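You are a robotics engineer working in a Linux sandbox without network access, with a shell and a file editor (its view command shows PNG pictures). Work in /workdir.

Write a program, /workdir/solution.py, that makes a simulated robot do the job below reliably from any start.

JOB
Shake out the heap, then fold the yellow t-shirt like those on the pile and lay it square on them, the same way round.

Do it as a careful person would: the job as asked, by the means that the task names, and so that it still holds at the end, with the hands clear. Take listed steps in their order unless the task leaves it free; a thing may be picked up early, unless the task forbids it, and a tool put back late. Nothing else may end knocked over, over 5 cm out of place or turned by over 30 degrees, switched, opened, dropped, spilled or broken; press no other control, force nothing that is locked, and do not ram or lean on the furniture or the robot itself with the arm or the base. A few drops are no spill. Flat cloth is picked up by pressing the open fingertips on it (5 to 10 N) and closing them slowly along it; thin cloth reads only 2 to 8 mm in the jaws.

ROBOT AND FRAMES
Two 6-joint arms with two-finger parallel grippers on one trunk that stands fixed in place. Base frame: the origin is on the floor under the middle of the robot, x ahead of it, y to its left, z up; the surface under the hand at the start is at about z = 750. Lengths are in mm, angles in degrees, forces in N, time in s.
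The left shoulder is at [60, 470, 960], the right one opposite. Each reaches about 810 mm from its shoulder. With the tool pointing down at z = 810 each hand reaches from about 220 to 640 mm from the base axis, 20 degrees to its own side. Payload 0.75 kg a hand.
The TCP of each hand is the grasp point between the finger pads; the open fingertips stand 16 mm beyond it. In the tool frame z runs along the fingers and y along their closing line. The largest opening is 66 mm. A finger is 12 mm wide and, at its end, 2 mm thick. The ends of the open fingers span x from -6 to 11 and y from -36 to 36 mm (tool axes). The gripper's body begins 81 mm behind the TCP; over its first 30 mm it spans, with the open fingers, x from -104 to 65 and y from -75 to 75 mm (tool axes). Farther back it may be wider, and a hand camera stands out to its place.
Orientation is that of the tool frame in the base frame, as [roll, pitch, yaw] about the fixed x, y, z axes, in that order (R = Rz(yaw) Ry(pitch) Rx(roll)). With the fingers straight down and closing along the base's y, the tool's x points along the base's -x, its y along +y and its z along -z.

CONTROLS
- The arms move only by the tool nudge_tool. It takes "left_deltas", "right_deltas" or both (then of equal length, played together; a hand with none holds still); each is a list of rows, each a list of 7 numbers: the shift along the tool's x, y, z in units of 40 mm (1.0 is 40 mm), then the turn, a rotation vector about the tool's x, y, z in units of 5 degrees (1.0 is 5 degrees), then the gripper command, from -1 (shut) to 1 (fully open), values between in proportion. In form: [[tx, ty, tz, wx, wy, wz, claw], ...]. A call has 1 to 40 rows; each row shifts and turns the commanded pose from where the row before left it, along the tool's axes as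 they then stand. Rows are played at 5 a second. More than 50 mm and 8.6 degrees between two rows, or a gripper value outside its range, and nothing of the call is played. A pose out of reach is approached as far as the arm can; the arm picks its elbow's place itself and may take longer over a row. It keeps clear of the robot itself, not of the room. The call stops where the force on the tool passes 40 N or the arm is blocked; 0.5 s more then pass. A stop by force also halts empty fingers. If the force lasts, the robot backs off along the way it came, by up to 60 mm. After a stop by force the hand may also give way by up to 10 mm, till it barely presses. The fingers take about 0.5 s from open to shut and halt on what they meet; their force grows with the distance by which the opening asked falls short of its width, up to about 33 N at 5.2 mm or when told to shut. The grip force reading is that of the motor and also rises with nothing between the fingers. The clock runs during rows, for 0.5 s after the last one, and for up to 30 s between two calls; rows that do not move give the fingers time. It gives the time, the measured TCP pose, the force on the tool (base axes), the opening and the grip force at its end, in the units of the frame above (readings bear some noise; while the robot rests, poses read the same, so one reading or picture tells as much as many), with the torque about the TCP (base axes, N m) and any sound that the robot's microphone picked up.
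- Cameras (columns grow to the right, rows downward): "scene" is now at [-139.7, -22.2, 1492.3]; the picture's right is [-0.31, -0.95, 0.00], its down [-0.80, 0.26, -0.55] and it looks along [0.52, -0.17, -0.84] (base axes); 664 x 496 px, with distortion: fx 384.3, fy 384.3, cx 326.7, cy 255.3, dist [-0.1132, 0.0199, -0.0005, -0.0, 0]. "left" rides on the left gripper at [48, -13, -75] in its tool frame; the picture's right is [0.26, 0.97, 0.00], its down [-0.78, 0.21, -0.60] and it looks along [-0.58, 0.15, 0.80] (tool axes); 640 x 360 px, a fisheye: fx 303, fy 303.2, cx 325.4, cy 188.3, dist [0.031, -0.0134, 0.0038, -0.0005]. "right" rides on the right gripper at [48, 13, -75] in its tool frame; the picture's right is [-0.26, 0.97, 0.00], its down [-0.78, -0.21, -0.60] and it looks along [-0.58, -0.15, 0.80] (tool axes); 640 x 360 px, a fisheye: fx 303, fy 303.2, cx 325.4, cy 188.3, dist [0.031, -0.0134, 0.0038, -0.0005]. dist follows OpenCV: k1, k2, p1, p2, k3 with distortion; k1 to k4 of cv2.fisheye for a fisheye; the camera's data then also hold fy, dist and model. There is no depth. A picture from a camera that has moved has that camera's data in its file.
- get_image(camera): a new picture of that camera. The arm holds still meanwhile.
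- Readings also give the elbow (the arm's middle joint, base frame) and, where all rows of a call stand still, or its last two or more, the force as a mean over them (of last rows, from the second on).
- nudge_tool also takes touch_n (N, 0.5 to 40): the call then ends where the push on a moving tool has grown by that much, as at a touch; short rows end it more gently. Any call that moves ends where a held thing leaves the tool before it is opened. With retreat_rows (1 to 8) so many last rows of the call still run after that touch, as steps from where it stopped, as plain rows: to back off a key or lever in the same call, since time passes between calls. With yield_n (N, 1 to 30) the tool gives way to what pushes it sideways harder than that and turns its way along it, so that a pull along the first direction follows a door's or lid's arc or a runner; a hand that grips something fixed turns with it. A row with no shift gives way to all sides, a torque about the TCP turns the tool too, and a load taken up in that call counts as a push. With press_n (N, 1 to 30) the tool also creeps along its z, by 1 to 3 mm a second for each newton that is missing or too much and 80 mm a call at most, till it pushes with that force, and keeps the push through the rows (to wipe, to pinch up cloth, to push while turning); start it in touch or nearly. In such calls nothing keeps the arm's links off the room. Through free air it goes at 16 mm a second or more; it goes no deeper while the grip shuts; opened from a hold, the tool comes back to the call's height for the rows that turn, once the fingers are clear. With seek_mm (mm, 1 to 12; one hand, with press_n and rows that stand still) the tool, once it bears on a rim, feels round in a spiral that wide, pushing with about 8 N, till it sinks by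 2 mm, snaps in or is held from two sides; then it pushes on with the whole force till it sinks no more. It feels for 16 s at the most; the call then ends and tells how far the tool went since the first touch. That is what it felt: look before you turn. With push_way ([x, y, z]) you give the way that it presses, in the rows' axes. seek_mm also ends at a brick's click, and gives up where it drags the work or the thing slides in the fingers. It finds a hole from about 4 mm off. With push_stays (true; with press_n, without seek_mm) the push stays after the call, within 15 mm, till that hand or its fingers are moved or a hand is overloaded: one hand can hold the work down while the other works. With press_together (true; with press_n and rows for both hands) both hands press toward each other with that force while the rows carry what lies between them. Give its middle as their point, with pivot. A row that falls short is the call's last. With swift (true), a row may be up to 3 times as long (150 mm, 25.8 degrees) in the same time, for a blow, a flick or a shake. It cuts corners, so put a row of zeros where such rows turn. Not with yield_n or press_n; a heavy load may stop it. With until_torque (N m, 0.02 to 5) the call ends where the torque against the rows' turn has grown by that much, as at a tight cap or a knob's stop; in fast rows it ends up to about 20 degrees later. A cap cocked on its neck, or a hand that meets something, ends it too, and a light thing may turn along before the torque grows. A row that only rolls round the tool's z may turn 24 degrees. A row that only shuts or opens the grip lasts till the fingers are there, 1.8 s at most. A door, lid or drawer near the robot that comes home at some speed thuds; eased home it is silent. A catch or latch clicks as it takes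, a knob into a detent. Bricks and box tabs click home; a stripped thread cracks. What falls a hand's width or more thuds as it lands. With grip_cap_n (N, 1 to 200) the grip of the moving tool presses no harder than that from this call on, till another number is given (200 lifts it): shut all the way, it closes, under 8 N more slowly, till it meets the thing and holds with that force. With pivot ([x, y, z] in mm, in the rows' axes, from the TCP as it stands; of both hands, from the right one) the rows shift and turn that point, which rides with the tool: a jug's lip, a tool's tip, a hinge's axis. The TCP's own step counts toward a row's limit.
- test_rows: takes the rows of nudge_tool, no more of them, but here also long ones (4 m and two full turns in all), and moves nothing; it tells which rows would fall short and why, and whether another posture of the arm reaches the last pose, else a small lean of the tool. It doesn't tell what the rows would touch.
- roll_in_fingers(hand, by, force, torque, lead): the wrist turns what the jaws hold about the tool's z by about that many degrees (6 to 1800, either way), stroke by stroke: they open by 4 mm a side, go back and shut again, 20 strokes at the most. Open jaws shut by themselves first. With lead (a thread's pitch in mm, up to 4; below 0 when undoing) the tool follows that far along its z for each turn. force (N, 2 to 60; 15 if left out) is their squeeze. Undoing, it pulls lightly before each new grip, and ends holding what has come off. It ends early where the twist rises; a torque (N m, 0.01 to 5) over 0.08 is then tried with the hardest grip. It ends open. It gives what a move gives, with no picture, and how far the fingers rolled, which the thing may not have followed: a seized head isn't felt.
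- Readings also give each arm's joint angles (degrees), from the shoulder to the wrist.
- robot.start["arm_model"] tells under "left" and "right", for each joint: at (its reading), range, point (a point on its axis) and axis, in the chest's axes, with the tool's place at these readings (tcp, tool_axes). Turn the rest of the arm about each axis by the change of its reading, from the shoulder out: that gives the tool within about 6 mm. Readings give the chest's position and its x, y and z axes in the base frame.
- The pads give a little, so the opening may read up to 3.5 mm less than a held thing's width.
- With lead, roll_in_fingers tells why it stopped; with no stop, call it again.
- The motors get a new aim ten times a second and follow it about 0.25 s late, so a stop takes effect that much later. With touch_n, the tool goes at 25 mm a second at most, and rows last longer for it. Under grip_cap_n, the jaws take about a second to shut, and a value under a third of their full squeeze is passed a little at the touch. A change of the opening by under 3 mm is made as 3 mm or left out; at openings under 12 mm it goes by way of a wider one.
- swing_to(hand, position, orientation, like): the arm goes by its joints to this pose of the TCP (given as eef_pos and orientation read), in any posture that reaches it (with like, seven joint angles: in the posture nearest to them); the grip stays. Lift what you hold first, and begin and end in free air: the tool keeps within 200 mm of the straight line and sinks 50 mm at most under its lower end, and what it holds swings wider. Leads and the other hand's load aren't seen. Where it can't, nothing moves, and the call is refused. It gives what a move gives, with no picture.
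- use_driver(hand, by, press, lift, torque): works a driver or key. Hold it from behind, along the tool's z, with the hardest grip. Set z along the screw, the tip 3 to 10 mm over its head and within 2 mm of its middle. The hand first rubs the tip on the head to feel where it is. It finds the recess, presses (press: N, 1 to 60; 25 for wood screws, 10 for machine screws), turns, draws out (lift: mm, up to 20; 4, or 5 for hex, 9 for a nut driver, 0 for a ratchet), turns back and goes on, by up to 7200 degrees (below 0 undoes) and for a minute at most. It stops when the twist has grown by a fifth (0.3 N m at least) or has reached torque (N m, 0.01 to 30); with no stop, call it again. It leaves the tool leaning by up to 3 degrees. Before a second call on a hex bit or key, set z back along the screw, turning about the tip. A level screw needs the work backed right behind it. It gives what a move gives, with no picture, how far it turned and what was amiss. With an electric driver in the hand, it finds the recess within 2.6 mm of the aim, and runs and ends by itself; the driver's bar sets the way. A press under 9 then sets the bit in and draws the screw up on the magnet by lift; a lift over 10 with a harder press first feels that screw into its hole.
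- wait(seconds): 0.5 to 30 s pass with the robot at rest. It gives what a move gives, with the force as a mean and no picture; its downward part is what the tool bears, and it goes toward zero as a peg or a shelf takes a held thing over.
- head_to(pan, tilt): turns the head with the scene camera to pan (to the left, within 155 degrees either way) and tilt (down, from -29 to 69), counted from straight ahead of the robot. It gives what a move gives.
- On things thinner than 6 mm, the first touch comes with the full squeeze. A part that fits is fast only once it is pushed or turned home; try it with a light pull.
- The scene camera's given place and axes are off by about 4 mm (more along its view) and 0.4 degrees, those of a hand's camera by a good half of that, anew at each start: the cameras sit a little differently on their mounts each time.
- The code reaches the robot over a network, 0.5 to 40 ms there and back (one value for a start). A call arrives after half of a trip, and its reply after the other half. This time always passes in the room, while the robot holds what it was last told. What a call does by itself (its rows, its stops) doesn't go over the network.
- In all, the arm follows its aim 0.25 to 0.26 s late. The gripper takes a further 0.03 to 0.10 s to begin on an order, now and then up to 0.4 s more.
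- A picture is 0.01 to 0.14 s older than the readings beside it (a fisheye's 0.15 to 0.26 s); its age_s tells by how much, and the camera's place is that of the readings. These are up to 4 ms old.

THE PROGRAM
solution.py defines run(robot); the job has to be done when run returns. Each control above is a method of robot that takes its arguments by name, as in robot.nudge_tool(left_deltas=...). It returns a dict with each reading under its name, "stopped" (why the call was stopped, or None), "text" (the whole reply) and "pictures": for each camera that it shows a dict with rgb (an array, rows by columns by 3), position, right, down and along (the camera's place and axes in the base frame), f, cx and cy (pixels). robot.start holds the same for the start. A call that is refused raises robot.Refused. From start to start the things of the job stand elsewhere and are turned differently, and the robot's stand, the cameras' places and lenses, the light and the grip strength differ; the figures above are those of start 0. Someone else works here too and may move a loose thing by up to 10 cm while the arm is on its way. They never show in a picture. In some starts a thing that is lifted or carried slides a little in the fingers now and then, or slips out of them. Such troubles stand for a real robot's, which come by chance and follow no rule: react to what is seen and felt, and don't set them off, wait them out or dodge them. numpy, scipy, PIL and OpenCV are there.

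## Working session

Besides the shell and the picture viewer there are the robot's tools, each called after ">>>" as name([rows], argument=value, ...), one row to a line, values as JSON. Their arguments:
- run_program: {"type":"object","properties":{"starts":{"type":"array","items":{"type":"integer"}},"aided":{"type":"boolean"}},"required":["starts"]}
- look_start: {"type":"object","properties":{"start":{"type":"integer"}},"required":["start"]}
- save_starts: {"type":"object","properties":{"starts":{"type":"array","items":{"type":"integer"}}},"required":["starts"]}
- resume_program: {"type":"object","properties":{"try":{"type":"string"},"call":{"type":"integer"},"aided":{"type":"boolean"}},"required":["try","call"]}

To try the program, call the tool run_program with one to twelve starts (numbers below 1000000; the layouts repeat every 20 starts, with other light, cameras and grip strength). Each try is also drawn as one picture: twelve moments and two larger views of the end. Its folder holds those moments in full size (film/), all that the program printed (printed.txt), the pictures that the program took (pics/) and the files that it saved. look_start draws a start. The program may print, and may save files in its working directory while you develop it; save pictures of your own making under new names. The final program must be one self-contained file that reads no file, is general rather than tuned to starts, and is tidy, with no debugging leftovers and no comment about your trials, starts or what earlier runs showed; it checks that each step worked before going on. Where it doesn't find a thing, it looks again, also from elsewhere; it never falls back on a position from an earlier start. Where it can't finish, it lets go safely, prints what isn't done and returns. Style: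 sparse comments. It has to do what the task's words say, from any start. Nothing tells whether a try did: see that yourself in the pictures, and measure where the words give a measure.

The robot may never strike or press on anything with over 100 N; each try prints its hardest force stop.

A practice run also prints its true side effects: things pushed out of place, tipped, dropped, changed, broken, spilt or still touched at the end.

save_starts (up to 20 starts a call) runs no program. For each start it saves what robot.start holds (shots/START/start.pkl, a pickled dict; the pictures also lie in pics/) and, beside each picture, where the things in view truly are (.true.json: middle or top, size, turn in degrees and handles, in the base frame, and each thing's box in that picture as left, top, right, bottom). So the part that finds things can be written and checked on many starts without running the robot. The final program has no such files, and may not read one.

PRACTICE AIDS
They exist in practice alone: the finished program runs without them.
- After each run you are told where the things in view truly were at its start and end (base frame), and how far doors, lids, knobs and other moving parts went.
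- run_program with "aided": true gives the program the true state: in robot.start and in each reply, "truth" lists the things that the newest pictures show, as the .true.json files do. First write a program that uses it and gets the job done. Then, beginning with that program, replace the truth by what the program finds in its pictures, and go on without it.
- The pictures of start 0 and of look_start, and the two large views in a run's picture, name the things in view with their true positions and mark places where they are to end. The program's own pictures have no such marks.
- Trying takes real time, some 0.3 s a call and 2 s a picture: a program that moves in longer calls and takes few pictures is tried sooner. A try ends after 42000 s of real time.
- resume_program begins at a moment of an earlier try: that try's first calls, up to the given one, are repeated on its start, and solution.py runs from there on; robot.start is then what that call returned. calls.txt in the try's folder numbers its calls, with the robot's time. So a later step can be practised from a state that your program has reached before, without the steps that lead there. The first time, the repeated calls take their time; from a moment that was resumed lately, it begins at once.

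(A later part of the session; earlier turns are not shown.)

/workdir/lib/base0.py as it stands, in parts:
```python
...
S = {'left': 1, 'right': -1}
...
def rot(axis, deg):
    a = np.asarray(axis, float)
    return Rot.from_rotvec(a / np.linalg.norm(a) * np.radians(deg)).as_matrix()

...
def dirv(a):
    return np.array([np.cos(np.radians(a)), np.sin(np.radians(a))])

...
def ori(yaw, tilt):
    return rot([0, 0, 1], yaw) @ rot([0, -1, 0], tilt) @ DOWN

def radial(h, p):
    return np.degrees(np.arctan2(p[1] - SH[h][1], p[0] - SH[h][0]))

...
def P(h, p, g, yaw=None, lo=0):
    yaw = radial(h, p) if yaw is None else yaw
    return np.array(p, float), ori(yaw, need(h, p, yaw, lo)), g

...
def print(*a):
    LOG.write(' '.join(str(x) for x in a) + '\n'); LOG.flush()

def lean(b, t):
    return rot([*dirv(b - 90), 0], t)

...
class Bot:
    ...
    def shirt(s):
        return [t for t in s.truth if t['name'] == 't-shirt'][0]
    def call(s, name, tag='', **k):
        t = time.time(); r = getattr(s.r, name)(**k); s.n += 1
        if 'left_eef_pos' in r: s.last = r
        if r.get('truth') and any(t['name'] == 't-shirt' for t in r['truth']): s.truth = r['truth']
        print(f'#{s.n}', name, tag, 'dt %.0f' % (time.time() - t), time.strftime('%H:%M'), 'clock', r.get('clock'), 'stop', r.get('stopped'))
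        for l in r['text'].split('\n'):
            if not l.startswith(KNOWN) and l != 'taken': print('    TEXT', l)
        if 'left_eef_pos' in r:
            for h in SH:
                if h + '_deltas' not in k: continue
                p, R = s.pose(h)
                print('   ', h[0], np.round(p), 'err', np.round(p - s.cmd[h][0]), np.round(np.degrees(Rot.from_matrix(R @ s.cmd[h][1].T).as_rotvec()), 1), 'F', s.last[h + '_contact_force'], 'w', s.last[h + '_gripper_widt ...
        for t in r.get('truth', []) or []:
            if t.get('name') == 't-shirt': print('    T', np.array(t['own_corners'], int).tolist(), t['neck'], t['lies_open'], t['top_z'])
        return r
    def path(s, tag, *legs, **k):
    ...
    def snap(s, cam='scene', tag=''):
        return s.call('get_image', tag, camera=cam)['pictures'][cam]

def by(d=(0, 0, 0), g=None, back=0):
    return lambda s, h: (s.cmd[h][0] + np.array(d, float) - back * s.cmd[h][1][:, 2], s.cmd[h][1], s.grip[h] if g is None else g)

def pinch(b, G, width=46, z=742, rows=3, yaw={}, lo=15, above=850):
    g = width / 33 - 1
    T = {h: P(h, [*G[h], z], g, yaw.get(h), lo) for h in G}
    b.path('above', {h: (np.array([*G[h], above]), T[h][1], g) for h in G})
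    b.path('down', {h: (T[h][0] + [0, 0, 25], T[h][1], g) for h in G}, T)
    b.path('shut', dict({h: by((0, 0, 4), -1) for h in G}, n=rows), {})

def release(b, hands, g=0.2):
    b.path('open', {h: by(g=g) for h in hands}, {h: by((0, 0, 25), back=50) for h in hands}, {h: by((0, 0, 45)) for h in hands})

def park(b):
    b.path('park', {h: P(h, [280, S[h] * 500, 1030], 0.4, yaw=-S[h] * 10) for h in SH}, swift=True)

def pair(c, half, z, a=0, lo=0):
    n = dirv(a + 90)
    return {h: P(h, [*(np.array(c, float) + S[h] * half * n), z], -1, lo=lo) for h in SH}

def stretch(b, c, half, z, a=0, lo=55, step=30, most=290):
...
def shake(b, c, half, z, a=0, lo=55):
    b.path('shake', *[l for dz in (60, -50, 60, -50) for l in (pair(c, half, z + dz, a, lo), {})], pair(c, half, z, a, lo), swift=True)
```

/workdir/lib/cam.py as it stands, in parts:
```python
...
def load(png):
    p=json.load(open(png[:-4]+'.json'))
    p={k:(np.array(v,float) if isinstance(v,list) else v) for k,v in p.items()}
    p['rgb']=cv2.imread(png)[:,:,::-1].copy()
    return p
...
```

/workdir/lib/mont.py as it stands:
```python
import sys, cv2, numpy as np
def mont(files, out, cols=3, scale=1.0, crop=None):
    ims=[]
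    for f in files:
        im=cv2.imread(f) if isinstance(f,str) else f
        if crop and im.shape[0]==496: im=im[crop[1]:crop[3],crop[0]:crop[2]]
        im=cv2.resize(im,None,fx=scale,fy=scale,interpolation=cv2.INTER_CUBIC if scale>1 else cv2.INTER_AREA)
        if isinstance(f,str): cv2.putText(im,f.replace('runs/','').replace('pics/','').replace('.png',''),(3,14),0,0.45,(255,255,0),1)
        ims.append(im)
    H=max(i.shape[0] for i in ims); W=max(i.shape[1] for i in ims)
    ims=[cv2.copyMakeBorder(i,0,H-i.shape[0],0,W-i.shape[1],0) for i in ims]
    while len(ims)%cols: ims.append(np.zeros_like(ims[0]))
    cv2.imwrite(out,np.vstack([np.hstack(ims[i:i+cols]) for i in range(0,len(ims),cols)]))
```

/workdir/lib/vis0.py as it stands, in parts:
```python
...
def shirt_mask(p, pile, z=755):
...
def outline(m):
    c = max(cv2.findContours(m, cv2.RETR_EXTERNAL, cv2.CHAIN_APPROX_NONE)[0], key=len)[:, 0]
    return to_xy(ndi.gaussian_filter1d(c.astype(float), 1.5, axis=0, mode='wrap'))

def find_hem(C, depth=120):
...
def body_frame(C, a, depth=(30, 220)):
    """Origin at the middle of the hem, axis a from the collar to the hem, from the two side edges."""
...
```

```bash
cd /workdir; cat runs/007_start3/log.txt | grep -v "    T "; ls runs/007_start3/pics; python3 -c "
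import cv2,glob,numpy as np
fs=sorted(glob.glob('runs/007_start3/pics/*right.png'))[1:]
cv2.imwrite('tmp/o.png',np.hstack([cv2.imread(f) for f in fs]))"
```

```text
#1 head_to  dt 3 03:55 clock 1.1 stop None
#2 nudge_tool above dt 10 03:55 clock 4.6 stop None
    r [ 496. -570.  896.] err [-3.  8. -4.] [ 1.4  0.6 -0.3] F [-10.3, 3.5, -0.9] w 65.9 0.1
#3 nudge_tool down dt 5 03:56 clock 6.1 stop None
    r [ 491. -559.  753.] err [2. 2. 3.] [ 1.   0.2 -0.3] F [-4.6, -0.4, 9.3] w 65.9 0.0
#4 get_image  dt 7 03:56 clock None stop None
#5 nudge_tool push dt 10 03:56 clock 8.0 stop None
    r [ 433. -451.  753.] err [ 7. -4.  3.] [ 0.8 -0.7 -0.7] F [6.1, -5.2, 9.5] w 65.9 0.0
#6 nudge_tool off dt 6 03:56 clock 9.6 stop None
    r [ 443. -479.  911.] err [ -3.   3. -14.] [1.4 1.5 0.4] F [-0.7, 1.0, -3.2] w 65.9 0.2
#7 nudge_tool park dt 9 03:56 clock 12.3 stop None
    r [ 280. -560. 1072.] err [-0. -0. -8.] [1.8 0.7 1. ] F [-0.6, 0.8, -3.3] w 65.9 0.1
#8 get_image  dt 2 03:56 clock None stop None
folded t-shirt [375.0, -346.0, 793.0] -63.0
folded t-shirt [375.0, -348.0, 772.0] -64.0
shirt board [374.0, -345.0, 756.0] -64.0
#9 nudge_tool above dt 8 03:56 clock 15.0 stop None
    r [ 301. -200.  900.] err [-0. -3. -0.] [ 0.3  0.  -0.9] F [-3.4, -5.3, -0.2] w 65.9 0.1
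#10 nudge_tool down dt 5 03:56 clock 16.6 stop None
    r [ 313. -210.  754.] err [2. 5. 4.] [ 0.7 -0.4  0.4] F [-0.1, 0.2, 2.5] w 65.9 0.0
#11 get_image  dt 2 03:56 clock None stop None
#12 nudge_tool push dt 8 03:56 clock 18.5 stop None
    r [ 368. -322.  753.] err [ 1. 10.  3.] [ 0.9 -0.5  0.8] F [2.0, 7.7, 3.0] w 65.9 0.1
#13 nudge_tool off dt 7 03:57 clock 20.0 stop None
    r [ 350. -297.  920.] err [ 0. -2. -5.] [-0.2  0.5 -0.3] F [0.7, -0.8, -3.9] w 65.9 0.1
#14 nudge_tool park dt 7 03:57 clock 22.8 stop None
    r [ 277. -559. 1074.] err [-3.  1. -6.] [1.  0.2 0.2] F [-4.2, 3.7, -4.3] w 65.9 0.0
#15 get_image  dt 1 03:57 clock None stop None
folded t-shirt [420.0, -442.0, 793.0] -65.0
folded t-shirt [421.0, -444.0, 772.0] -66.0
shirt board [419.0, -441.0, 756.0] -65.0
000_left.json
000_left.png
000_right.json
000_right.png
000_scene.json
000_scene.png
005_right.json
005_right.png
010_scene.json
010_scene.png
013_right.json
013_right.png
018_scene.json
018_scene.png
```

View /workdir/tmp/o.png

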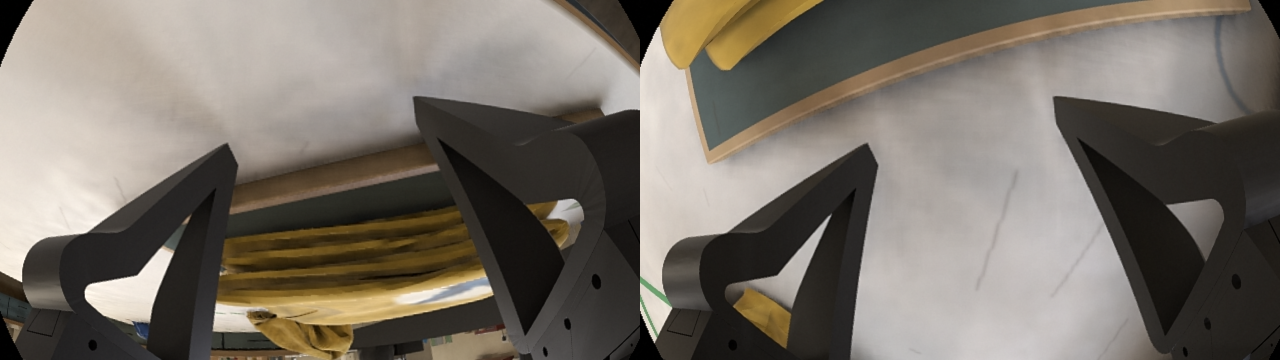

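```bash
cd /workdir; python3 -c "
import pickle
s=pickle.load(open('shots/0/start.pkl','rb'))
import pprint; pprint.pprint(s['arm_model'],width=200,compact=True); print(s['text'][-900:]); print(s.keys())"
```

```text
{'left': {'at': [52.56, 20.59, 0.01, 64.27, 0.05, 96.4, 52.37],
          'axis': [[0.0, 0.0, -1.0], [0.794, 0.6079, 0.0], [0.0, 0.0, 0.0], [0.794, 0.6079, 0.0], [-0.6054, 0.7909, -0.0895], [0.7941, 0.6078, -0.0009], [0.0141, -0.017, 0.9998]],
          'point': [[60.0, 470.0, -48.1], [60.0, 470.0, 0.0], [60.0, 470.0, 0.0], [158.0, 341.9, 259.9], [279.1, 183.8, 277.8], [339.7, 104.7, 286.7], [338.2, 106.5, 182.0]],
          'range': [[-175.0, 175.0], [-104.0, 70.0], [0.0, 0.0], [2.0, 178.0], [-175.0, 175.0], [-105.0, 126.0], [-175.0, 175.0]],
          'slides': [False, False, False, False, False, False, False],
          'tcp': [336.9, 108.1, 87.0],
          'tool_axes': [[-0.9999, 0.0025, 0.0134], [0.0028, 0.9999, 0.017], [-0.0133, 0.017, -0.9998]]},
 'right': {'at': [49.66, 3.83, 0.0, 76.44, 0.0, 100.78, 49.45],
           'axis': [[0.0, 0.0, 1.0], [-0.7622, 0.6474, 0.0], [0.0, 0.0, 0.0], [-0.7622, 0.6474, 0.0], [0.638, 0.7512, 0.169], [-0.7622, 0.6474, 0.0], [-0.0118, -0.014, -0.9998]],
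           'point': [[60.0, -470.0, -48.0], [60.0, -470.0, 0.0], [60.0, -470.0, 0.0], [111.4, -409.4, 295.3], [239.1, -259.2, 329.1], [302.9, -184.1, 346.0], [301.6, -185.5, 241.3]],
           'range': [[-175.0, 175.0], [-104.0, 70.0], [0.0, 0.0], [2.0, 178.0], [-175.0, 175.0], [-105.0, 126.0], [-175.0, 175.0]],
           'slides': [False, False, False, False, False, False, False],
           'tcp': [300.6, -186.8, 146.3],
           'tool_axes': [[-0.9999, -0.0028, 0.0111], [-0.003, 0.9999, -0.0139], [-0.011, -0.014, -0.9998]]}}
clock: 0.0
left_eef_pos: [337.0, 108.2, 1046.9]
left_orientation: [179.0, -0.8, 179.9]
left_contact_force: [0.4, 0.2, -0.6]
left_ft_torque: [-0.01, 0.06, -0.03]
left_gripper_width: 65.9
left_finger_force: 0.0
left_joint angles: [52.6, 20.6, 0.0, 64.3, 0.1, 96.4, 52.4]
left_elbow: [158.0, 342.0, 1220.0]
right_eef_pos: [300.6, -186.7, 1106.4]
right_orientation: [-179.2, -0.6, -179.8]
right_contact_force: [-0.9, 0.3, 0.6]
right_ft_torque: [-0.01, 0.0, -0.02]
right_gripper_width: 65.9
right_finger_force: 0.1
right_joint angles: [49.7, 3.8, 0.0, 76.4, 0.0, 100.8, 49.4]
right_elbow: [110.9, -409.0, 1254.8]
chest position: [0.1, 0.2, 960.1]
chest axes: [[1.0, 0.0, 0.0], [0.0, 1.0, 0.0], [0.0, 0.0, 1.0]]
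head pan, tilt: [-18.2, 56.8]
dict_keys(['stopped', 'text', 'clock', 'left_eef_pos', 'left_orientation', 'left_contact_force', 'left_ft_torque', 'left_gripper_width', 'left_finger_force', 'left_joint angles', 'left_elbow', 'right_eef_pos', 'right_orientation', 'right_contact_force', 'right_ft_torque', 'right_gripper_width', 'right_finger_force', 'right_joint angles', 'right_elbow', 'chest position', 'chest axes', 'head pan, tilt', 'pictures', 'arm_model'])
```

```bash
cd /workdir; cat > lib/ik.py <<'EOF'
import numpy as np, pickle
from scipy.spatial.transform import Rotation as Rot
M = pickle.load(open('/workdir/shots/0/start.pkl', 'rb'))['arm_model']
J = [0, 1, 3, 4, 5, 6]
def rv(a, t):
    K = np.array([[0, -a[2], a[1]], [a[2], 0, -a[0]], [-a[1], a[0], 0]])
    return np.eye(3) + np.sin(t) * K + (1 - np.cos(t)) * K @ K
def fk(h, q):
    m = M[h]; R = np.eye(3); t = np.zeros(3); ax = []; pt = []
    for i, j in enumerate(J):
        a = np.array(m['axis'][j]); a /= np.linalg.norm(a); p = np.array(m['point'][j])
        ax.append(R @ a); pt.append(R @ p + t + [0, 0, 960])
        Q = rv(a, np.radians(q[i] - m['at'][j]))
        t = t + R @ (p - Q @ p); R = R @ Q
    return R @ np.array(m['tcp']) + t + [0, 0, 960], R @ np.array(m['tool_axes']).T, np.array(ax), np.array(pt)
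def ik(h, q, p, R):
    q = np.array(q, float); lim = np.array([M[h]['range'][j] for j in J])
    for _ in range(40):
        p0, R0, ax, pt = fk(h, q)
        e = np.r_[p - p0, 200 * Rot.from_matrix(R @ R0.T).as_rotvec()]
        if np.linalg.norm(e) < 0.7: break
        Jm = np.vstack([np.cross(ax, p0 - pt).T, 200 * ax.T])
        d = np.degrees(Jm.T @ np.linalg.solve(Jm @ Jm.T + 100 * np.eye(6), e))
        q = np.clip(q + d * min(1, 12 / np.abs(d).max()), lim[:, 0], lim[:, 1])
    return q, np.linalg.norm(e), pt
EOF
cat > lib/fake.py <<'EOF'
import pickle, json, numpy as np, ik
from scipy.spatial.transform import Rotation as Rot
SH = {'left': np.array([60., 470, 960]), 'right': np.array([60., -470, 960])}
BODY = np.array([[x, y, z] for x in (-40, 0, 40) for y in (-75, -37, 0, 37, 75) for z in (-81, -111)] + [[-104, 0, -100], [65, 0, -81], [65, 25, -81], [65, -25, -81], [0, 0, -150], [0, 0, -200]])
class Fake:
    class Refused(Exception): pass
    def __init__(s, n):
        s.start = pickle.load(open(f'/workdir/shots/{n}/start.pkl', 'rb'))
        s.truth = json.load(open(f'/workdir/shots/{n}/pics/000_scene.true.json'))['things']
        s.start['truth'] = s.truth
        s.p = {h: np.array(s.start[h + '_eef_pos']) for h in SH}
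        s.R = {h: Rot.from_euler('xyz', s.start[h + '_orientation'], degrees=True).as_matrix() for h in SH}
        s.q = {h: np.array(s.start[h + '_joint angles'])[ik.J] for h in SH}
        s.g = {h: 1 for h in SH}; s.t = 0; s.warn = {}; s.pic = s.start['pictures']['scene']
    def reply(s):
        r = dict(stopped=None, text='clock: 0', clock=round(s.t, 1), pictures={}, truth=s.truth)
        for h in SH:
            r[h + '_eef_pos'] = list(s.p[h]); r[h + '_orientation'] = list(Rot.from_matrix(s.R[h]).as_euler('xyz', degrees=True))
            r[h + '_contact_force'] = [0, 0, 0]; r[h + '_gripper_width'] = max(3, 33 * (s.g[h] + 1)); r[h + '_finger_force'] = 0
            r[h + '_joint angles'] = list(np.insert(s.q[h], 2, 0))
        return r
    def head_to(s, **k): s.t += 1; return s.reply()
    def wait(s, seconds): s.t += seconds; return s.reply()
    def test_rows(s, **k): return dict(text='ok')
    def get_image(s, camera): return dict(text='taken', stopped=None, truth=s.truth, pictures={camera: s.pic if camera == 'scene' else s.start['pictures'][camera]})
    def w(s, k, v, info=''):
        if k not in s.warn or v > s.warn[k][0]: s.warn[k] = (round(float(v)), info)
    def nudge_tool(s, left_deltas=None, right_deltas=None, swift=False, **k):
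        D = {h: d for h, d in (('left', left_deltas), ('right', right_deltas)) if d is not None}
        n = {len(d) for d in D.values()}; assert len(n) == 1; n = n.pop(); assert 1 <= n <= 40
        for i in range(n):
            for h, d in D.items():
                r = np.array(d[i]); f = 3 if swift else 1
                assert np.linalg.norm(r[:3]) * 40 <= 50 * f and np.linalg.norm(r[3:6]) * 5 <= 8.6 * f and abs(r[6]) <= 1, r
                s.p[h] = s.p[h] + s.R[h] @ r[:3] * 40; s.R[h] = s.R[h] @ Rot.from_rotvec(np.radians(r[3:6] * 5)).as_matrix(); s.g[h] = r[6]
                q, e, pt = ik.ik(h, s.q[h], s.p[h], s.R[h]); at = (i, np.round(s.p[h]).astype(int).tolist(), np.round(q).astype(int).tolist())
                if e > 4: s.w(h + ' short', e, at)
                if np.abs(q - s.q[h]).max() > 35 * f: s.w(h + ' jump', np.abs(q - s.q[h]).max(), at)
                s.q[h] = q
            box = {h: s.p[h] + BODY @ s.R[h].T for h in SH}
            dd = np.linalg.norm(box['left'][:, None] - box['right'][None], axis=2).min()
            if dd < 45: s.w('hands', -dd, i)
            for h in D:
                B = box[h]
                if B[:, 2].min() < 762: s.w(h + ' low', 762 - B[:, 2].min(), i)
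                c = np.minimum(185 - B[:, 0], 850 - B[:, 2]).max()
                if c > 0: s.w(h + ' platform', c, i)
        s.t += n * .2 + .5
        return s.reply()
EOF
cat > lib/exp3.py <<'EOF'

def thing(b, name):
    return max((t for t in b.truth if t['name'] == name), key=lambda t: t['centre'][2])

def start_no(b):
    X = {0: (400, -419), 1: (458, -376), 2: (426, -332), 3: (420, -435), 4: (456, -353), 5: (436, -307), 6: (496, -312), 7: (371, -383), 8: (468, -339), 9: (382, -354), 10: (625, -95), 11: (424, -392), 12: (419, -235), 13: (471, -340), 14: (383, -439), 15: (485, -301), 16: (493, -350), 17: (408, -328), 18: (503, -331), 19: (401, -467)}
    c = thing(b, 'folded t-shirt')['centre'][:2]
    return min(X, key=lambda s: np.hypot(X[s][0] - c[0], X[s][1] - c[1]))

def true_pile(b):
    t = thing(b, 'folded t-shirt')
    return np.array(t['centre'][:2]), t['yaw'] + 90

def look(b, pile, tag, z=755):
    return outline(shirt_mask(b.snap(tag=tag), pile, z)[0])

def G_(w):
    return w / 33 - 1

def tool(a, pitch, side=0):
    return rot([*dirv(a), 0], side) @ ori(a, pitch)

def reach(h, p, R):
    return np.linalg.norm(np.asarray(p) - 216 * R[:, 2] - SH[h])

def least_pitch(h, p, a, side=0, lo=0):
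    for t in range(lo, 50):
        if reach(h, p, tool(a, t, side)) < 592: break
    return t

def nip(b, T, w):
    """T: hand -> (xy, R)"""
    at = lambda z, g: {h: (np.array([*p, z]), R, g) for h, (p, R) in T.items()}
    b.path('down', at(840, G_(w)), at(768, G_(w)), at(742, G_(w)))
    b.path('shut', dict(at(746, -1), n=3), {})

def stepA(b):
    oc = np.array(b.shirt()['own_corners'])
    G = {h: q[:2] for h, q in (('right', oc[2]), ('left', oc[3]))}
    pinch(b, G, width=36, above=880)
    half = np.linalg.norm(G['left'] - G['right']) / 2 + 40
    c = (480, 80)
    b.path('lift', {h: by((0, 0, 90)) for h in SH}, pair(c, half, 1200, 0, 55))
    half = stretch(b, c, half, 1200)
    b.path('lay', pair((620, 80), half, 1100, 0, 55), pair((290, 80), half, 790, 0, 0))
    release(b, SH); park(b)

def stepB(b, pile, end, a, kind):
    H = find_hem(look(b, pile, 'afterA'))
    e, n = dirv(H['a']), dirv(H['a'] + 90)
    G = {'left': H['L'] - 7 * (e + n), 'right': H['R'] - 7 * (e - n)}
    pinch(b, G, width=38)
    half = np.linalg.norm(G['left'] - G['right']) / 2 - 10
    end = np.array(end, float); e = dirv(a); c = end - 270 * e
    b.path('lift', {h: by((0, 0, 90)) for h in SH}, pair(c, half, 1230, a, 45))
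    half = stretch(b, c, half, 1230, a, 45, step=12) - 4
    at = lambda u, z, lo=30: pair(end + u * e, half, z, a, lo)
    if kind == 0:
        shake(b, c, half, 1240, a, 45)
        b.snap(tag='hang')
        b.path('layB', at(-420, 1200), {}, at(-380, 1120), at(-60, 830), at(0, 768))
    elif kind == 1:
        b.path('shake', *[l for u in (-170, -340, -170, -340) for l in (at(u, 1240, 45), {})], at(-380, 1230, 45), swift=True)
        b.snap(tag='hang')
        b.path('layB', at(-420, 1200), {}, {}, at(-400, 1130), at(-270, 1000), at(-60, 830), at(0, 768))
    else:
        b.path('back', at(-200, 1190, 45), at(-420, 1000), at(-420, 1210), {})
        b.snap(tag='hang')
        b.path('layB', at(-400, 1130), at(-270, 1000), at(-60, 830), at(0, 768))
    b.path('open', {h: by(g=G_(24)) for h in SH}, {h: by((*(22 * e), 8)) for h in SH}, {h: by((0, 0, 60), back=20) for h in SH})
    park(b)

def flap_legs(h, s, o, a, u, edge, hw, R, inner, du=0, side=15):
    e, n = dirv(a), dirv(a + 90) * s
    end = 2 * hw + 18 - inner; L = inner - hw; top = min(0.85 * L, 62)
    at = lambda f, z, k: (np.array([*(o + (u + du * f) * e + (edge + (end - edge) * f) * n), z]), rot([*e, 0], s * side * k) @ R, -1)
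    return [at(.12, 752 + .6 * top, 0), at(.4, 755 + top, .3), at(.75, 755 + top, .7), at(1, 768, 1)]

def flap(b, h, o, a, u, v, hw, du=0, w=32):
    s = S[h]; e, n = dirv(a), dirv(a + 90) * s
    inner = v - 20; mid = inner + w / 2
    last = np.array([*(o + (u + du) * e + (2 * hw + 18 - inner - 28) * n), 770])
    side = 20
    while side > 0 and least_pitch(h, last, a, s * side) > 38: side -= 5
    R = tool(a, least_pitch(h, last, a, s * side))
    nip(b, {h: (o + u * e + mid * n, R)}, w)
    legs = flap_legs(h, s, o, a, u, mid, hw, R, inner, du, side)
    b.path('flap', *[{h: l, 'step': 30} for l in legs])
    b.snap(tag='held')
    b.path('open', {h: by(g=G_(22))}, {h: by((*(-28 * n), 5))}, {h: by((0, 0, 70))}, {h: by((*(110 * n), 30))})

def edge_at(C, o, a, s, u):
    U, V = (C - o) @ dirv(a), (C - o) @ dirv(a + 90) * s
    return np.percentile(V[(abs(U - u) < 10) & (V > 0)], 80)

def sleeve_at(C, o, a, s):
    U, V = (C - o) @ dirv(a), (C - o) @ dirv(a + 90) * s
    zone = (U > -330) & (U < -250)
    i = np.argmax(V + 0.3 * U - 1e3 * ~zone)
    return U[i], V[i]

def both(b, s, o, a, C):
    far = 'left' if s > 0 else 'right'; near = 'right' if s > 0 else 'left'
    e, n = dirv(a), dirv(a + 90) * s
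    us, vs = -310, min(edge_at(C, o, a, s, -310) - 14, 198)
    vh = edge_at(C, o, a, s, -35); inner = vh - 20; mid = inner + 16
    Rf = tool(a, least_pitch(far, [*(o - 22 * e + 20 * n), 770], a))
    pn = o + us * e + vs * n
    Rn = P(near, [*pn, 742], -1)[1]
    nip(b, {far: (o - 30 * e + mid * n, Rf), near: (pn, Rn)}, 32)
    A = flap_legs(far, s, o, a, -30, mid, 80, Rf, inner, 8, 0)
    B = flap_legs(near, s, o, a, us, vs, 90, Rn, vs - 8, 0, 0)
    b.path('flap', *[{far: x, near: y, 'step': 30} for x, y in zip(A, B)])
    b.snap(tag='held')
    b.path('open', {h: by(g=G_(22)) for h in SH}, {far: by((*(-28 * n), 5)), near: by((*(-15 * n), 12))}, {h: by((0, 0, 80)) for h in SH})

def run(robot):
    b = Bot(robot); pile = true_pile(b); no = start_no(b)
    kindB, kindS = {0: (0, 3), 3: (1, 3), 19: (2, 3), 1: (0, 0), 11: (1, 0), 14: (2, 0), 4: (0, 1), 7: (1, 1), 13: (2, 1), 9: (0, 2), 15: (1, 2), 8: (2, 2)}[no]
    b.call('head_to', pan=0, tilt=50)
    stepA(b)
    end, a = ((640, 0), 0) if kindS == 3 else ((635, 10), -8)
    stepB(b, pile, end, a, kindB)
    C = look(b, pile, 'afterB')
    o, a, w = body_frame(C, a, (30, 180))
    print('frame', o, a, w, 'len', -((C - o) @ dirv(a)).min())
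    if kindS == 3:
        for s in (-1, 1):
            both(b, s, o, a, C); park(b); look(b, pile, 'side')
        return
    order = {0: ('mid', 'sleeve'), 1: ('hem', 'sleeve'), 2: ('sleeve', 'hem')}[kindS]
    for what in order:
        for h in ('right', 'left'):
            if what == 'sleeve': flap(b, h, o, a, *sleeve_at(C, o, a, S[h]), 90)
            elif what == 'mid': flap(b, h, o, a, -105, edge_at(C, o, a, S[h], -105), 82)
            else: flap(b, h, o, a, -30, edge_at(C, o, a, S[h], -30), 79, 6)
        park(b)
        C = look(b, pile, 'side')
EOF
cat > lib/dry.py <<'EOF'
import sys,glob,os; sys.path[:0]=['/workdir/lib','/workdir']
os.chdir('/workdir/tmp')
import fake, solution as so, cam, numpy as np
so.stretch=lambda b,c,half,*a,**k: 200 if half>160 or k=={} else 145
def poly(q): return np.vstack([np.linspace(q[i],q[(i+1)%len(q)],60) for i in range(len(q))])
half=[(0,156),(-262,156),(-255,205),(-325,235),(-375,156),(-428,50),(-415,0)]
FLAT=np.array(half+[(u,-v) for u,v in half[-2::-1]],float)
def place(q,o,a): return np.array(o)+q[:,:1]*so.dirv(a)+q[:,1:]*so.dirv(a+90)
state={'o':(635,10),'a':-8}
oB=so.stepB
def stepB(b,pile,end,a,*k): state.update(o=end,a=a); return oB(b,pile,end,a,*k)
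so.stepB=stepB
def look(b,pile,tag,z=0):
    if tag=='afterA': return so.outline(so.shirt_mask(cam.load(sorted(glob.glob('/workdir/runs/005_start0/pics/*scene.png'))[3]),((400,-419),-9))[0])
    q={'strip':np.array([(0,78),(-412,92),(-428,50),(-415,0),(-428,-50),(-412,-92),(0,-78)]),'packet':np.array([(-165,88),(-370,92),(-385,50),(-375,0),(-385,-50),(-370,-92),(-165,-88)])}.get(tag,FLAT)
    return poly(place(q.astype(float),state['o'],state['a']))
so.look=look
oc=so.Bot.call
for s in map(int,sys.argv[1:]):
    f=fake.Fake(s)
    def call(s_,name,tag='',**k):
        r=oc(s_,name,tag,**k)
        if f.warn: print(s,s_.n,tag,f.warn); f.warn={}
        return r
    so.Bot.call=call
    so.run(f); print(s,'time',round(f.t))
EOF
cat lib/base0.py lib/vis0.py lib/exp3.py > solution.py; python3 lib/dry.py 0 19 1 11 4 9 15 8
```

```text
0 18 down {'right low': (5, 18)}
0 19 shut {'right low': (4, 0)}
0 22 open {'right short': (77, (1, [606, -14, 783], [49, 70, 26, -46, 52, 70]))}
0 24 down {'right short': (4, (18, [326, 189, 755], [68, 70, 38, 0, 34, 0])), 'left low': (5, 18)}
0 25 shut {'left low': (4, 0)}
0 28 open {'left short': (77, (1, [606, 14, 783], [49, 70, 26, -46, 52, 70]))}
0 time 54
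19 18 down {'right low': (5, 18)}
19 19 shut {'right low': (4, 0)}
19 22 open {'right short': (77, (1, [606, -14, 783], [49, 70, 26, -46, 52, 70]))}
19 24 down {'right short': (4, (18, [326, 189, 755], [68, 70, 38, 0, 34, 0])), 'left low': (5, 18)}
19 25 shut {'left low': (4, 0)}
19 28 open {'left short': (77, (1, [606, 14, 783], [49, 70, 26, -46, 52, 70]))}
19 time 54
1 25 flap {'hands': (-37, 7)}
1 27 open {'hands': (-8, 3)}
1 29 down {'right platform': (35, 11), 'right low': (5, 11)}
1 30 shut {'right low': (4, 0), 'right platform': (35, 3)}
1 31 flap {'right platform': (29, 0)}
1 33 open {'right platform': (1, 0), 'right short': (57, (1, [307, 101, 783], [81, 70, 28, -50, 81, 99]))}
1 36 flap {'hands': (-28, 7)}
1 38 open {'hands': (-8, 4)}
1 time 68
11 25 flap {'hands': (-37, 7)}
11 27 open {'hands': (-8, 3)}
11 29 down {'right platform': (35, 11), 'right low': (5, 11)}
11 30 shut {'right low': (4, 0), 'right platform': (35, 3)}
11 31 flap {'right platform': (29, 0)}
11 33 open {'right platform': (1, 0), 'right short': (57, (1, [307, 101, 783], [81, 70, 28, -50, 81, 99]))}
11 36 flap {'hands': (-28, 7)}
11 38 open {'hands': (-8, 4)}
11 time 68
4 18 down {'right low': (5, 14)}
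4 19 shut {'right low': (4, 0)}
4 20 flap {'right short': (85, (7, [594, -25, 778], [50, 70, 25, -49, 59, 78]))}
4 22 open {'right short': (213, (1, [598, 3, 783], [52, 70, 2, -44, 71, 66]))}
4 25 flap {'hands': (-39, 6)}
4 27 open {'hands': (-18, 3)}
4 29 down {'right platform': (35, 11), 'right low': (5, 11)}
4 30 shut {'right low': (4, 0), 'right platform': (35, 3)}
4 31 flap {'right platform': (29, 0)}
4 33 open {'right platform': (1, 0), 'right short': (57, (1, [307, 101, 783], [81, 70, 28, -50, 81, 99]))}
4 36 flap {'hands': (-28, 7)}
4 38 open {'hands': (-8, 4)}
4 time 68
9 18 down {'right platform': (35, 11), 'right low': (5, 11)}
9 19 shut {'right low': (4, 0), 'right platform': (35, 3)}
9 20 flap {'right platform': (29, 0)}
9 22 open {'right platform': (1, 0), 'right short': (57, (1, [307, 101, 783], [81, 70, 28, -50, 81, 99]))}
9 25 flap {'hands': (-28, 7)}
9 27 open {'hands': (-8, 4)}
9 29 down {'right low': (5, 14)}
9 30 shut {'right low': (4, 0)}
9 31 flap {'right short': (85, (7, [594, -25, 778], [50, 70, 25, -49, 59, 78]))}
9 33 open {'right short': (213, (1, [598, 3, 783], [52, 70, 2, -44, 71, 66]))}
9 36 flap {'hands': (-39, 6)}
9 38 open {'hands': (-18, 3)}
9 time 68
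15 18 down {'right platform': (35, 11), 'right low': (5, 11)}
15 19 shut {'right low': (4, 0), 'right platform': (35, 3)}
15 20 flap {'right platform': (29, 0)}
15 22 open {'right platform': (1, 0), 'right short': (57, (1, [307, 101, 783], [81, 70, 28, -50, 81, 99]))}
15 25 flap {'hands': (-28, 7)}
15 27 open {'hands': (-8, 4)}
15 29 down {'right low': (5, 14)}
15 30 shut {'right low': (4, 0)}
15 31 flap {'right short': (85, (7, [594, -25, 778], [50, 70, 25, -49, 59, 78]))}
15 33 open {'right short': (213, (1, [598, 3, 783], [52, 70, 2, -44, 71, 66]))}
15 36 flap {'hands': (-39, 6)}
15 38 open {'hands': (-18, 3)}
15 time 69
8 18 down {'right platform': (35, 11), 'right low': (5, 11)}
8 19 shut {'right low': (4, 0), 'right platform': (35, 3)}
8 20 flap {'right platform': (29, 0)}
8 22 open {'right platform': (1, 0), 'right short': (57, (1, [307, 101, 783], [81, 70, 28, -50, 81, 99]))}
8 25 flap {'hands': (-28, 7)}
8 27 open {'hands': (-8, 4)}
8 29 down {'right low': (5, 14)}
8 30 shut {'right low': (4, 0)}
8 31 flap {'right short': (85, (7, [594, -25, 778], [50, 70, 25, -49, 59, 78]))}
8 33 open {'right short': (213, (1, [598, 3, 783], [52, 70, 2, -44, 71, 66]))}
8 36 flap {'hands': (-39, 6)}
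8 38 open {'hands': (-18, 3)}
8 time 69
```

```bash
cd /workdir; python3 - <<'EOF'
s=open('lib/exp3.py').read()
a=s.index('def reach('); b=s.index('def nip(')
s=s[:a]+'''def within(h, p, R):
    w = np.asarray(p) - 216 * R[:, 2] - SH[h]; d = np.linalg.norm(w)
    return d < 596 and np.degrees(np.arcsin(w[2] / d) + np.arccos(d / 606)) > 11

def fit(h, p, R, g=-1):
    for t in range(0, 70):
        Q = lean(radial(h, p), t) @ R
        if within(h, p, Q): break
    return np.array(p, float), Q, g

def least_pitch(h, p, a, side=0, lo=0, hi=40):
    for t in range(lo, hi + 1):
        if within(h, p, tool(a, t, side)): break
    return t

def shift(d, g=None):
    return lambda s, h: fit(h, s.cmd[h][0] + np.array(d, float), s.cmd[h][1], s.grip[h] if g is None else g)

'''+s[b:]
s=s.replace("at = lambda f, z, k: (np.array([*(o + (u + du * f) * e + (edge + (end - edge) * f) * n), z]), rot([*e, 0], s * side * k) @ R, -1)","at = lambda f, z, k: fit(h, [*(o + (u + du * f) * e + (edge + (end - edge) * f) * n), z], rot([*e, 0], s * side * k) @ R)")
s=s.replace('''    side = 20
    while side > 0 and least_pitch(h, last, a, s * side) > 38: side -= 5
    R = tool(a, least_pitch(h, last, a, s * side))
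''','''    side = 20
    R = tool(a, least_pitch(h, last, a, s * side, hi=35 if u > -200 else 5))
''')
s=s.replace("{h: by((*(-28 * n), 5))}, {h: by((0, 0, 70))}, {h: by((*(110 * n), 30))})","{h: shift((*(-28 * n), 5))}, {h: by((0, 0, 70))})\n    b.path('away', {h: P(h, [420, s * 330, 930], G_(32), yaw=a)}, swift=True)")
s=s.replace("{far: by((*(-28 * n), 5)), near: by((*(-15 * n), 12))}","{far: shift((*(-28 * n), 5)), near: by((*(-15 * n), 12))}")
s=s.replace("Rn = P(near, [*pn, 742], -1)[1]","Rn = fit(near, [*pn, 742], ori(radial(near, pn), 0))[1]")
s=s.replace("min(edge_at(C, o, a, s, -310) - 14, 198)","min(edge_at(C, o, a, s, -310) - 14, 190)")
open('lib/exp3.py','w').write(s)
EOF
cat lib/base0.py lib/vis0.py lib/exp3.py > solution.py; python3 lib/dry.py 0 19 1 4 9
```

```text
0 time 54
19 time 54
1 time 69
4 20 flap {'right low': (57, 11), 'right short': (83, (11, [590, -27, 770], [53, 70, 50, -110, 56, 163]))}
4 22 open {'right short': (426, (9, [598, 5, 762], [54, 70, 14, -127, 97, 175])), 'right low': (136, 9)}
4 23 away {'right short': (140, (1, [531, -112, 871], [50, 49, 99, -136, 69, 175])), 'right low': (34, 0)}
4 28 open {'left low': (102, 9), 'left short': (233, (9, [598, 26, 767], [51, 70, 44, -135, 77, 175]))}
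4 29 away {'left short': (8, (0, [559, 89, 861], [49, 52, 89, -132, 60, 175]))}
4 time 75
9 33 flap {'right low': (57, 11), 'right short': (83, (11, [590, -27, 770], [53, 70, 50, -110, 56, 163]))}
9 35 open {'right short': (426, (9, [598, 5, 762], [54, 70, 14, -127, 97, 175])), 'right low': (136, 9)}
9 36 away {'right short': (140, (1, [531, -112, 871], [50, 49, 99, -136, 69, 175])), 'right low': (34, 0)}
9 41 open {'left low': (102, 9), 'left short': (233, (9, [598, 26, 767], [51, 70, 44, -135, 77, 175]))}
9 42 away {'left short': (8, (0, [559, 89, 861], [49, 52, 89, -132, 60, 175]))}
9 time 75
```

```bash
cd /workdir; python3 - <<'EOF'
s=open('lib/exp3.py').read()
s=s.replace('''    for t in range(0, 70):
        Q = lean(radial(h, p), t) @ R
        if within(h, p, Q): break
''','''    far = ori(radial(h, p), 52)[:, 2]
    axis = np.cross(R[:, 2], far)
    for t in np.arange(0, np.degrees(np.arccos(min(1, R[:, 2] @ far))) + 1):
        Q = rot(axis + 1e-9, t) @ R
        if within(h, p, Q): break
''')
s=s.replace("    side = 20\n","    side = 20 if u < -60 else 0\n")
open('lib/exp3.py','w').write(s)
EOF
cat lib/base0.py lib/vis0.py lib/exp3.py > solution.py; python3 lib/dry.py 0 19 1 4 9
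```

```text
0 time 53
19 time 54
1 time 69
4 time 70
9 time 70
```

>>> run_program(starts=[0,3,19,1,11,14,4,7,13,9,15,8], aided=true)

```text
start 0: the program ran to its end; ended at 65 s after 40 calls; force stops 0; side effects: none; picture: runs/008_start0/film.png
truly, at the start (base frame, mm): t-shirt middle [338.0, -33.0, 780.0], its own corners (two of the hem, then the upper outer ends) [[312.0, -38.0, 762.0], [333.0, -50.0, 751.0], [383.0, -129.0, 751.0], [327.0, 71.0, 766.0]], the middle of its top edge [391.0, -21.0, 752.0], 22% lying open; folded t-shirt middle [400.0, -419.0, 793.0], turned -99.0 degrees; folded t-shirt middle [401.0, -425.0, 772.0], turned -100.0 degrees; shirt board middle [400.0, -417.0, 756.0], turned -99.0 degrees
truly, at the end (base frame, mm): t-shirt middle [424.0, -11.0, 758.0], its own corners (two of the hem, then the upper outer ends) [[653.0, 39.0, 765.0], [641.0, -10.0, 774.0], [344.0, -70.0, 767.0], [324.0, 19.0, 762.0]], the middle of its top edge [230.0, -13.0, 754.0], 46% lying open; folded t-shirt middle [400.0, -419.0, 793.0], turned -99.0 degrees; folded t-shirt middle [401.0, -425.0, 772.0], turned -100.0 degrees; shirt board middle [400.0, -417.0, 756.0], turned -99.0 degrees

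start 3: the program ran to its end; ended at 70 s after 40 calls; force stops 0; side effects: none; picture: runs/008_start3/film.png
truly, at the start (base frame, mm): t-shirt middle [410.0, -9.0, 780.0], its own corners (two of the hem, then the upper outer ends) [[392.0, -28.0, 762.0], [416.0, -27.0, 751.0], [502.0, -63.0, 751.0], [343.0, 70.0, 766.0]], the middle of its top edge [448.0, 31.0, 752.0], 21% lying open; folded t-shirt middle [420.0, -435.0, 793.0], turned -60.0 degrees; folded t-shirt middle [420.0, -437.0, 772.0], turned -62.0 degrees; shirt board middle [419.0, -434.0, 756.0], turned -61.0 degrees
truly, at the end (base frame, mm): t-shirt middle [417.0, -20.0, 758.0], its own corners (two of the hem, then the upper outer ends) [[640.0, 2.0, 769.0], [636.0, -33.0, 767.0], [343.0, -88.0, 769.0], [344.0, 46.0, 774.0]], the middle of its top edge [223.0, -19.0, 752.0], 46% lying open; folded t-shirt middle [420.0, -435.0, 793.0], turned -60.0 degrees; folded t-shirt middle [420.0, -437.0, 772.0], turned -62.0 degrees; shirt board middle [419.0, -434.0, 756.0], turned -61.0 degrees

start 19: the program ran to its end; ended at 64 s after 40 calls; force stops 0; side effects: none; picture: runs/008_start19/film.png
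truly, at the start (base frame, mm): t-shirt middle [450.0, -186.0, 780.0], its own corners (two of the hem, then the upper outer ends) [[423.0, -186.0, 762.0], [441.0, -203.0, 751.0], [472.0, -290.0, 751.0], [462.0, -83.0, 766.0]], the middle of its top edge [504.0, -188.0, 752.0], 22% lying open; folded t-shirt middle [401.0, -467.0, 793.0], turned -90.0 degrees; folded t-shirt middle [403.0, -467.0, 772.0], turned -91.0 degrees; shirt board middle [401.0, -466.0, 756.0], turned -91.0 degrees
truly, at the end (base frame, mm): t-shirt middle [423.0, -23.0, 758.0], its own corners (two of the hem, then the upper outer ends) [[650.0, 33.0, 768.0], [646.0, -65.0, 763.0], [336.0, -132.0, 773.0], [309.0, -6.0, 759.0]], the middle of its top edge [223.0, -4.0, 752.0], 56% lying open; folded t-shirt middle [401.0, -467.0, 793.0], turned -90.0 degrees; folded t-shirt middle [403.0, -467.0, 772.0], turned -91.0 degrees; shirt board middle [401.0, -466.0, 756.0], turned -91.0 degrees

start 1: the program ran to its end; ended at 89 s after 54 calls; force stops 0; side effects: none; picture: runs/008_start1/film.png
truly, at the start (base frame, mm): t-shirt middle [488.0, -6.0, 780.0], its own corners (two of the hem, then the upper outer ends) [[462.0, -9.0, 762.0], [482.0, -23.0, 751.0], [527.0, -105.0, 751.0], [484.0, 98.0, 766.0]], the middle of its top edge [542.0, 2.0, 752.0], 22% lying open; folded t-shirt middle [458.0, -376.0, 793.0], turned -65.0 degrees; folded t-shirt middle [459.0, -378.0, 772.0], turned -66.0 degrees; shirt board middle [457.0, -375.0, 756.0], turned -65.0 degrees
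truly, at the end (base frame, mm): t-shirt middle [430.0, 32.0, 758.0], its own corners (two of the hem, then the upper outer ends) [[647.0, 75.0, 758.0], [638.0, -100.0, 761.0], [338.0, 75.0, 761.0], [378.0, 111.0, 781.0]], the middle of its top edge [239.0, 65.0, 752.0], 59% lying open; folded t-shirt middle [458.0, -376.0, 793.0], turned -65.0 degrees; folded t-shirt middle [459.0, -378.0, 772.0], turned -66.0 degrees; shirt board middle [457.0, -375.0, 756.0], turned -65.0 degrees

start 11: the program ran to its end; ended at 81 s after 54 calls; force stops 0; side effects: none; picture: runs/008_start11/film.png
truly, at the start (base frame, mm): t-shirt middle [330.0, 48.0, 780.0], its own corners (two of the hem, then the upper outer ends) [[306.0, 37.0, 762.0], [329.0, 30.0, 751.0], [395.0, -36.0, 751.0], [296.0, 146.0, 766.0]], the middle of its top edge [380.0, 71.0, 752.0], 22% lying open; folded t-shirt middle [424.0, -392.0, 793.0], turned -80.0 degrees; folded t-shirt middle [427.0, -385.0, 772.0], turned -81.0 degrees; shirt board middle [423.0, -391.0, 756.0], turned -80.0 degrees
truly, at the end (base frame, mm): t-shirt middle [433.0, 63.0, 756.0], its own corners (two of the hem, then the upper outer ends) [[663.0, 162.0, 752.0], [573.0, -102.0, 762.0], [375.0, 58.0, 770.0], [358.0, 231.0, 753.0]], the middle of its top edge [239.0, 74.0, 752.0], 74% lying open; folded t-shirt middle [424.0, -392.0, 793.0], turned -80.0 degrees; folded t-shirt middle [427.0, -385.0, 772.0], turned -81.0 degrees; shirt board middle [423.0, -391.0, 756.0], turned -80.0 degrees

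start 14: the program ran to its end; ended at 82 s after 54 calls; force stops 0; side effects: none; picture: runs/008_start14/film.png
truly, at the start (base frame, mm): t-shirt middle [444.0, -133.0, 780.0], its own corners (two of the hem, then the upper outer ends) [[420.0, -144.0, 762.0], [443.0, -152.0, 751.0], [511.0, -215.0, 751.0], [408.0, -36.0, 766.0]], the middle of its top edge [493.0, -109.0, 752.0], 22% lying open; folded t-shirt middle [383.0, -439.0, 793.0], turned -80.0 degrees; folded t-shirt middle [386.0, -432.0, 772.0], turned -81.0 degrees; shirt board middle [382.0, -438.0, 756.0], turned -80.0 degrees
truly, at the end (base frame, mm): t-shirt middle [427.0, 25.0, 759.0], its own corners (two of the hem, then the upper outer ends) [[640.0, 29.0, 770.0], [553.0, -108.0, 754.0], [362.0, -10.0, 764.0], [350.0, 107.0, 770.0]], the middle of its top edge [237.0, 70.0, 752.0], 55% lying open; folded t-shirt middle [383.0, -439.0, 793.0], turned -80.0 degrees; folded t-shirt middle [386.0, -432.0, 772.0], turned -81.0 degrees; shirt board middle [382.0, -438.0, 756.0], turned -80.0 degrees

start 4: the program ran to its end; ended at 88 s after 54 calls; force stops 0; side effects: none; picture: runs/008_start4/film.png
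truly, at the start (base frame, mm): t-shirt middle [422.0, 59.0, 780.0], its own corners (two of the hem, then the upper outer ends) [[399.0, 47.0, 762.0], [423.0, 40.0, 751.0], [493.0, -21.0, 751.0], [383.0, 155.0, 766.0]], the middle of its top edge [471.0, 85.0, 752.0], 22% lying open; folded t-shirt middle [456.0, -353.0, 793.0], turned -64.0 degrees; folded t-shirt middle [456.0, -356.0, 772.0], turned -65.0 degrees; shirt board middle [455.0, -352.0, 756.0], turned -65.0 degrees
truly, at the end (base frame, mm): t-shirt middle [437.0, 39.0, 757.0], its own corners (two of the hem, then the upper outer ends) [[653.0, 67.0, 764.0], [637.0, -29.0, 764.0], [351.0, 48.0, 766.0], [377.0, 95.0, 774.0]], the middle of its top edge [239.0, 71.0, 752.0], 57% lying open; folded t-shirt middle [456.0, -353.0, 793.0], turned -64.0 degrees; folded t-shirt middle [456.0, -356.0, 772.0], turned -65.0 degrees; shirt board middle [455.0, -352.0, 756.0], turned -65.0 degrees

start 7: the program ran to its end; ended at 88 s after 54 calls; force stops 0; side effects: none; picture: runs/008_start7/film.png
truly, at the start (base frame, mm): t-shirt middle [362.0, -95.0, 780.0], its own corners (two of the hem, then the upper outer ends) [[336.0, -97.0, 762.0], [355.0, -112.0, 751.0], [397.0, -195.0, 751.0], [362.0, 9.0, 766.0]], the middle of its top edge [417.0, -89.0, 752.0], 22% lying open; folded t-shirt middle [371.0, -383.0, 793.0], turned -73.0 degrees; folded t-shirt middle [373.0, -379.0, 772.0], turned -74.0 degrees; shirt board middle [371.0, -382.0, 756.0], turned -74.0 degrees
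truly, at the end (base frame, mm): t-shirt middle [434.0, 32.0, 758.0], its own corners (two of the hem, then the upper outer ends) [[653.0, 157.0, 758.0], [611.0, -10.0, 774.0], [353.0, -17.0, 771.0], [343.0, 89.0, 782.0]], the middle of its top edge [242.0, 57.0, 752.0], 59% lying open; folded t-shirt middle [371.0, -383.0, 793.0], turned -73.0 degrees; folded t-shirt middle [373.0, -379.0, 772.0], turned -74.0 degrees; shirt board middle [371.0, -382.0, 756.0], turned -74.0 degrees

start 13: the program ran to its end; ended at 84 s after 54 calls; force stops 0; side effects: none; picture: runs/008_start13/film.png
truly, at the start (base frame, mm): t-shirt middle [505.0, 41.0, 780.0], its own corners (two of the hem, then the upper outer ends) [[479.0, 39.0, 762.0], [498.0, 24.0, 751.0], [541.0, -59.0, 751.0], [504.0, 145.0, 766.0]], the middle of its top edge [560.0, 47.0, 752.0], 22% lying open; folded t-shirt middle [471.0, -340.0, 793.0], turned -66.0 degrees; folded t-shirt middle [472.0, -341.0, 772.0], turned -68.0 degrees; shirt board middle [470.0, -339.0, 756.0], turned -67.0 degrees
truly, at the end (base frame, mm): t-shirt middle [418.0, 46.0, 757.0], its own corners (two of the hem, then the upper outer ends) [[661.0, 152.0, 756.0], [626.0, -38.0, 768.0], [317.0, 0.0, 769.0], [299.0, 192.0, 769.0]], the middle of its top edge [222.0, 46.0, 752.0], 70% lying open; folded t-shirt middle [471.0, -340.0, 793.0], turned -66.0 degrees; folded t-shirt middle [472.0, -341.0, 772.0], turned -68.0 degrees; shirt board middle [470.0, -339.0, 756.0], turned -67.0 degrees

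start 9: the program ran to its end; ended at 89 s after 64 calls; force stops 3, the hardest at 52 N; side effects: none; picture: runs/008_start9/film.png
truly, at the start (base frame, mm): t-shirt middle [445.0, -23.0, 780.0], its own corners (two of the hem, then the upper outer ends) [[419.0, -27.0, 762.0], [439.0, -40.0, 751.0], [488.0, -120.0, 751.0], [436.0, 81.0, 766.0]], the middle of its top edge [499.0, -13.0, 752.0], 22% lying open; folded t-shirt middle [382.0, -354.0, 793.0], turned -94.0 degrees; folded t-shirt middle [384.0, -356.0, 772.0], turned -95.0 degrees; shirt board middle [382.0, -352.0, 756.0], turned -94.0 degrees
truly, at the end (base frame, mm): t-shirt middle [371.0, -129.0, 763.0], its own corners (two of the hem, then the upper outer ends) [[374.0, -120.0, 759.0], [608.0, -242.0, 768.0], [349.0, -76.0, 795.0], [301.0, -47.0, 751.0]], the middle of its top edge [234.0, -165.0, 755.0], 37% lying open; folded t-shirt middle [383.0, -354.0, 793.0], turned -93.0 degrees; folded t-shirt middle [384.0, -356.0, 772.0], turned -94.0 degrees; shirt board middle [382.0, -352.0, 756.0], turned -94.0 degrees

start 15: the program ran to its end; ended at 84 s after 55 calls; force stops 0; side effects: none; picture: runs/008_start15/film.png
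truly, at the start (base frame, mm): t-shirt middle [384.0, 27.0, 780.0], its own corners (two of the hem, then the upper outer ends) [[360.0, 16.0, 762.0], [383.0, 8.0, 751.0], [450.0, -56.0, 751.0], [349.0, 125.0, 766.0]], the middle of its top edge [433.0, 50.0, 752.0], 22% lying open; folded t-shirt middle [485.0, -301.0, 793.0], turned -60.0 degrees; folded t-shirt middle [485.0, -304.0, 772.0], turned -61.0 degrees; shirt board middle [484.0, -300.0, 756.0], turned -60.0 degrees
truly, at the end (base frame, mm): t-shirt middle [428.0, 54.0, 757.0], its own corners (two of the hem, then the upper outer ends) [[662.0, 119.0, 765.0], [627.0, 6.0, 757.0], [320.0, 43.0, 757.0], [309.0, 107.0, 766.0]], the middle of its top edge [236.0, 86.0, 752.0], 59% lying open; folded t-shirt middle [485.0, -301.0, 793.0], turned -60.0 degrees; folded t-shirt middle [485.0, -303.0, 772.0], turned -61.0 degrees; shirt board middle [484.0, -300.0, 756.0], turned -60.0 degrees

start 8: the program ran to its end; ended at 85 s after 54 calls; force stops 0; side effects: none; picture: runs/008_start8/film.png
truly, at the start (base frame, mm): t-shirt middle [401.0, -93.0, 780.0], its own corners (two of the hem, then the upper outer ends) [[374.0, -93.0, 762.0], [392.0, -110.0, 751.0], [423.0, -196.0, 751.0], [413.0, 10.0, 766.0]], the middle of its top edge [455.0, -95.0, 752.0], 22% lying open; folded t-shirt middle [468.0, -339.0, 793.0], turned -93.0 degrees; folded t-shirt middle [469.0, -340.0, 772.0], turned -94.0 degrees; shirt board middle [467.0, -337.0, 756.0], turned -93.0 degrees
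truly, at the end (base frame, mm): t-shirt middle [416.0, 21.0, 757.0], its own corners (two of the hem, then the upper outer ends) [[635.0, 98.0, 757.0], [623.0, -38.0, 756.0], [309.0, 36.0, 757.0], [345.0, 13.0, 779.0]], the middle of its top edge [220.0, 52.0, 752.0], 57% lying open; folded t-shirt middle [468.0, -336.0, 793.0], turned -93.0 degrees; folded t-shirt middle [470.0, -338.0, 772.0], turned -94.0 degrees; shirt board middle [468.0, -335.0, 756.0], turned -94.0 degrees
```

```bash
cd /workdir; python3 lib/show.py 008 afterB,side:0,side:1 0,1,3,11,19,14,4,9,7,15,13,8 200 710 -250 310 758 1.75 6
```

```text
(no output)
```

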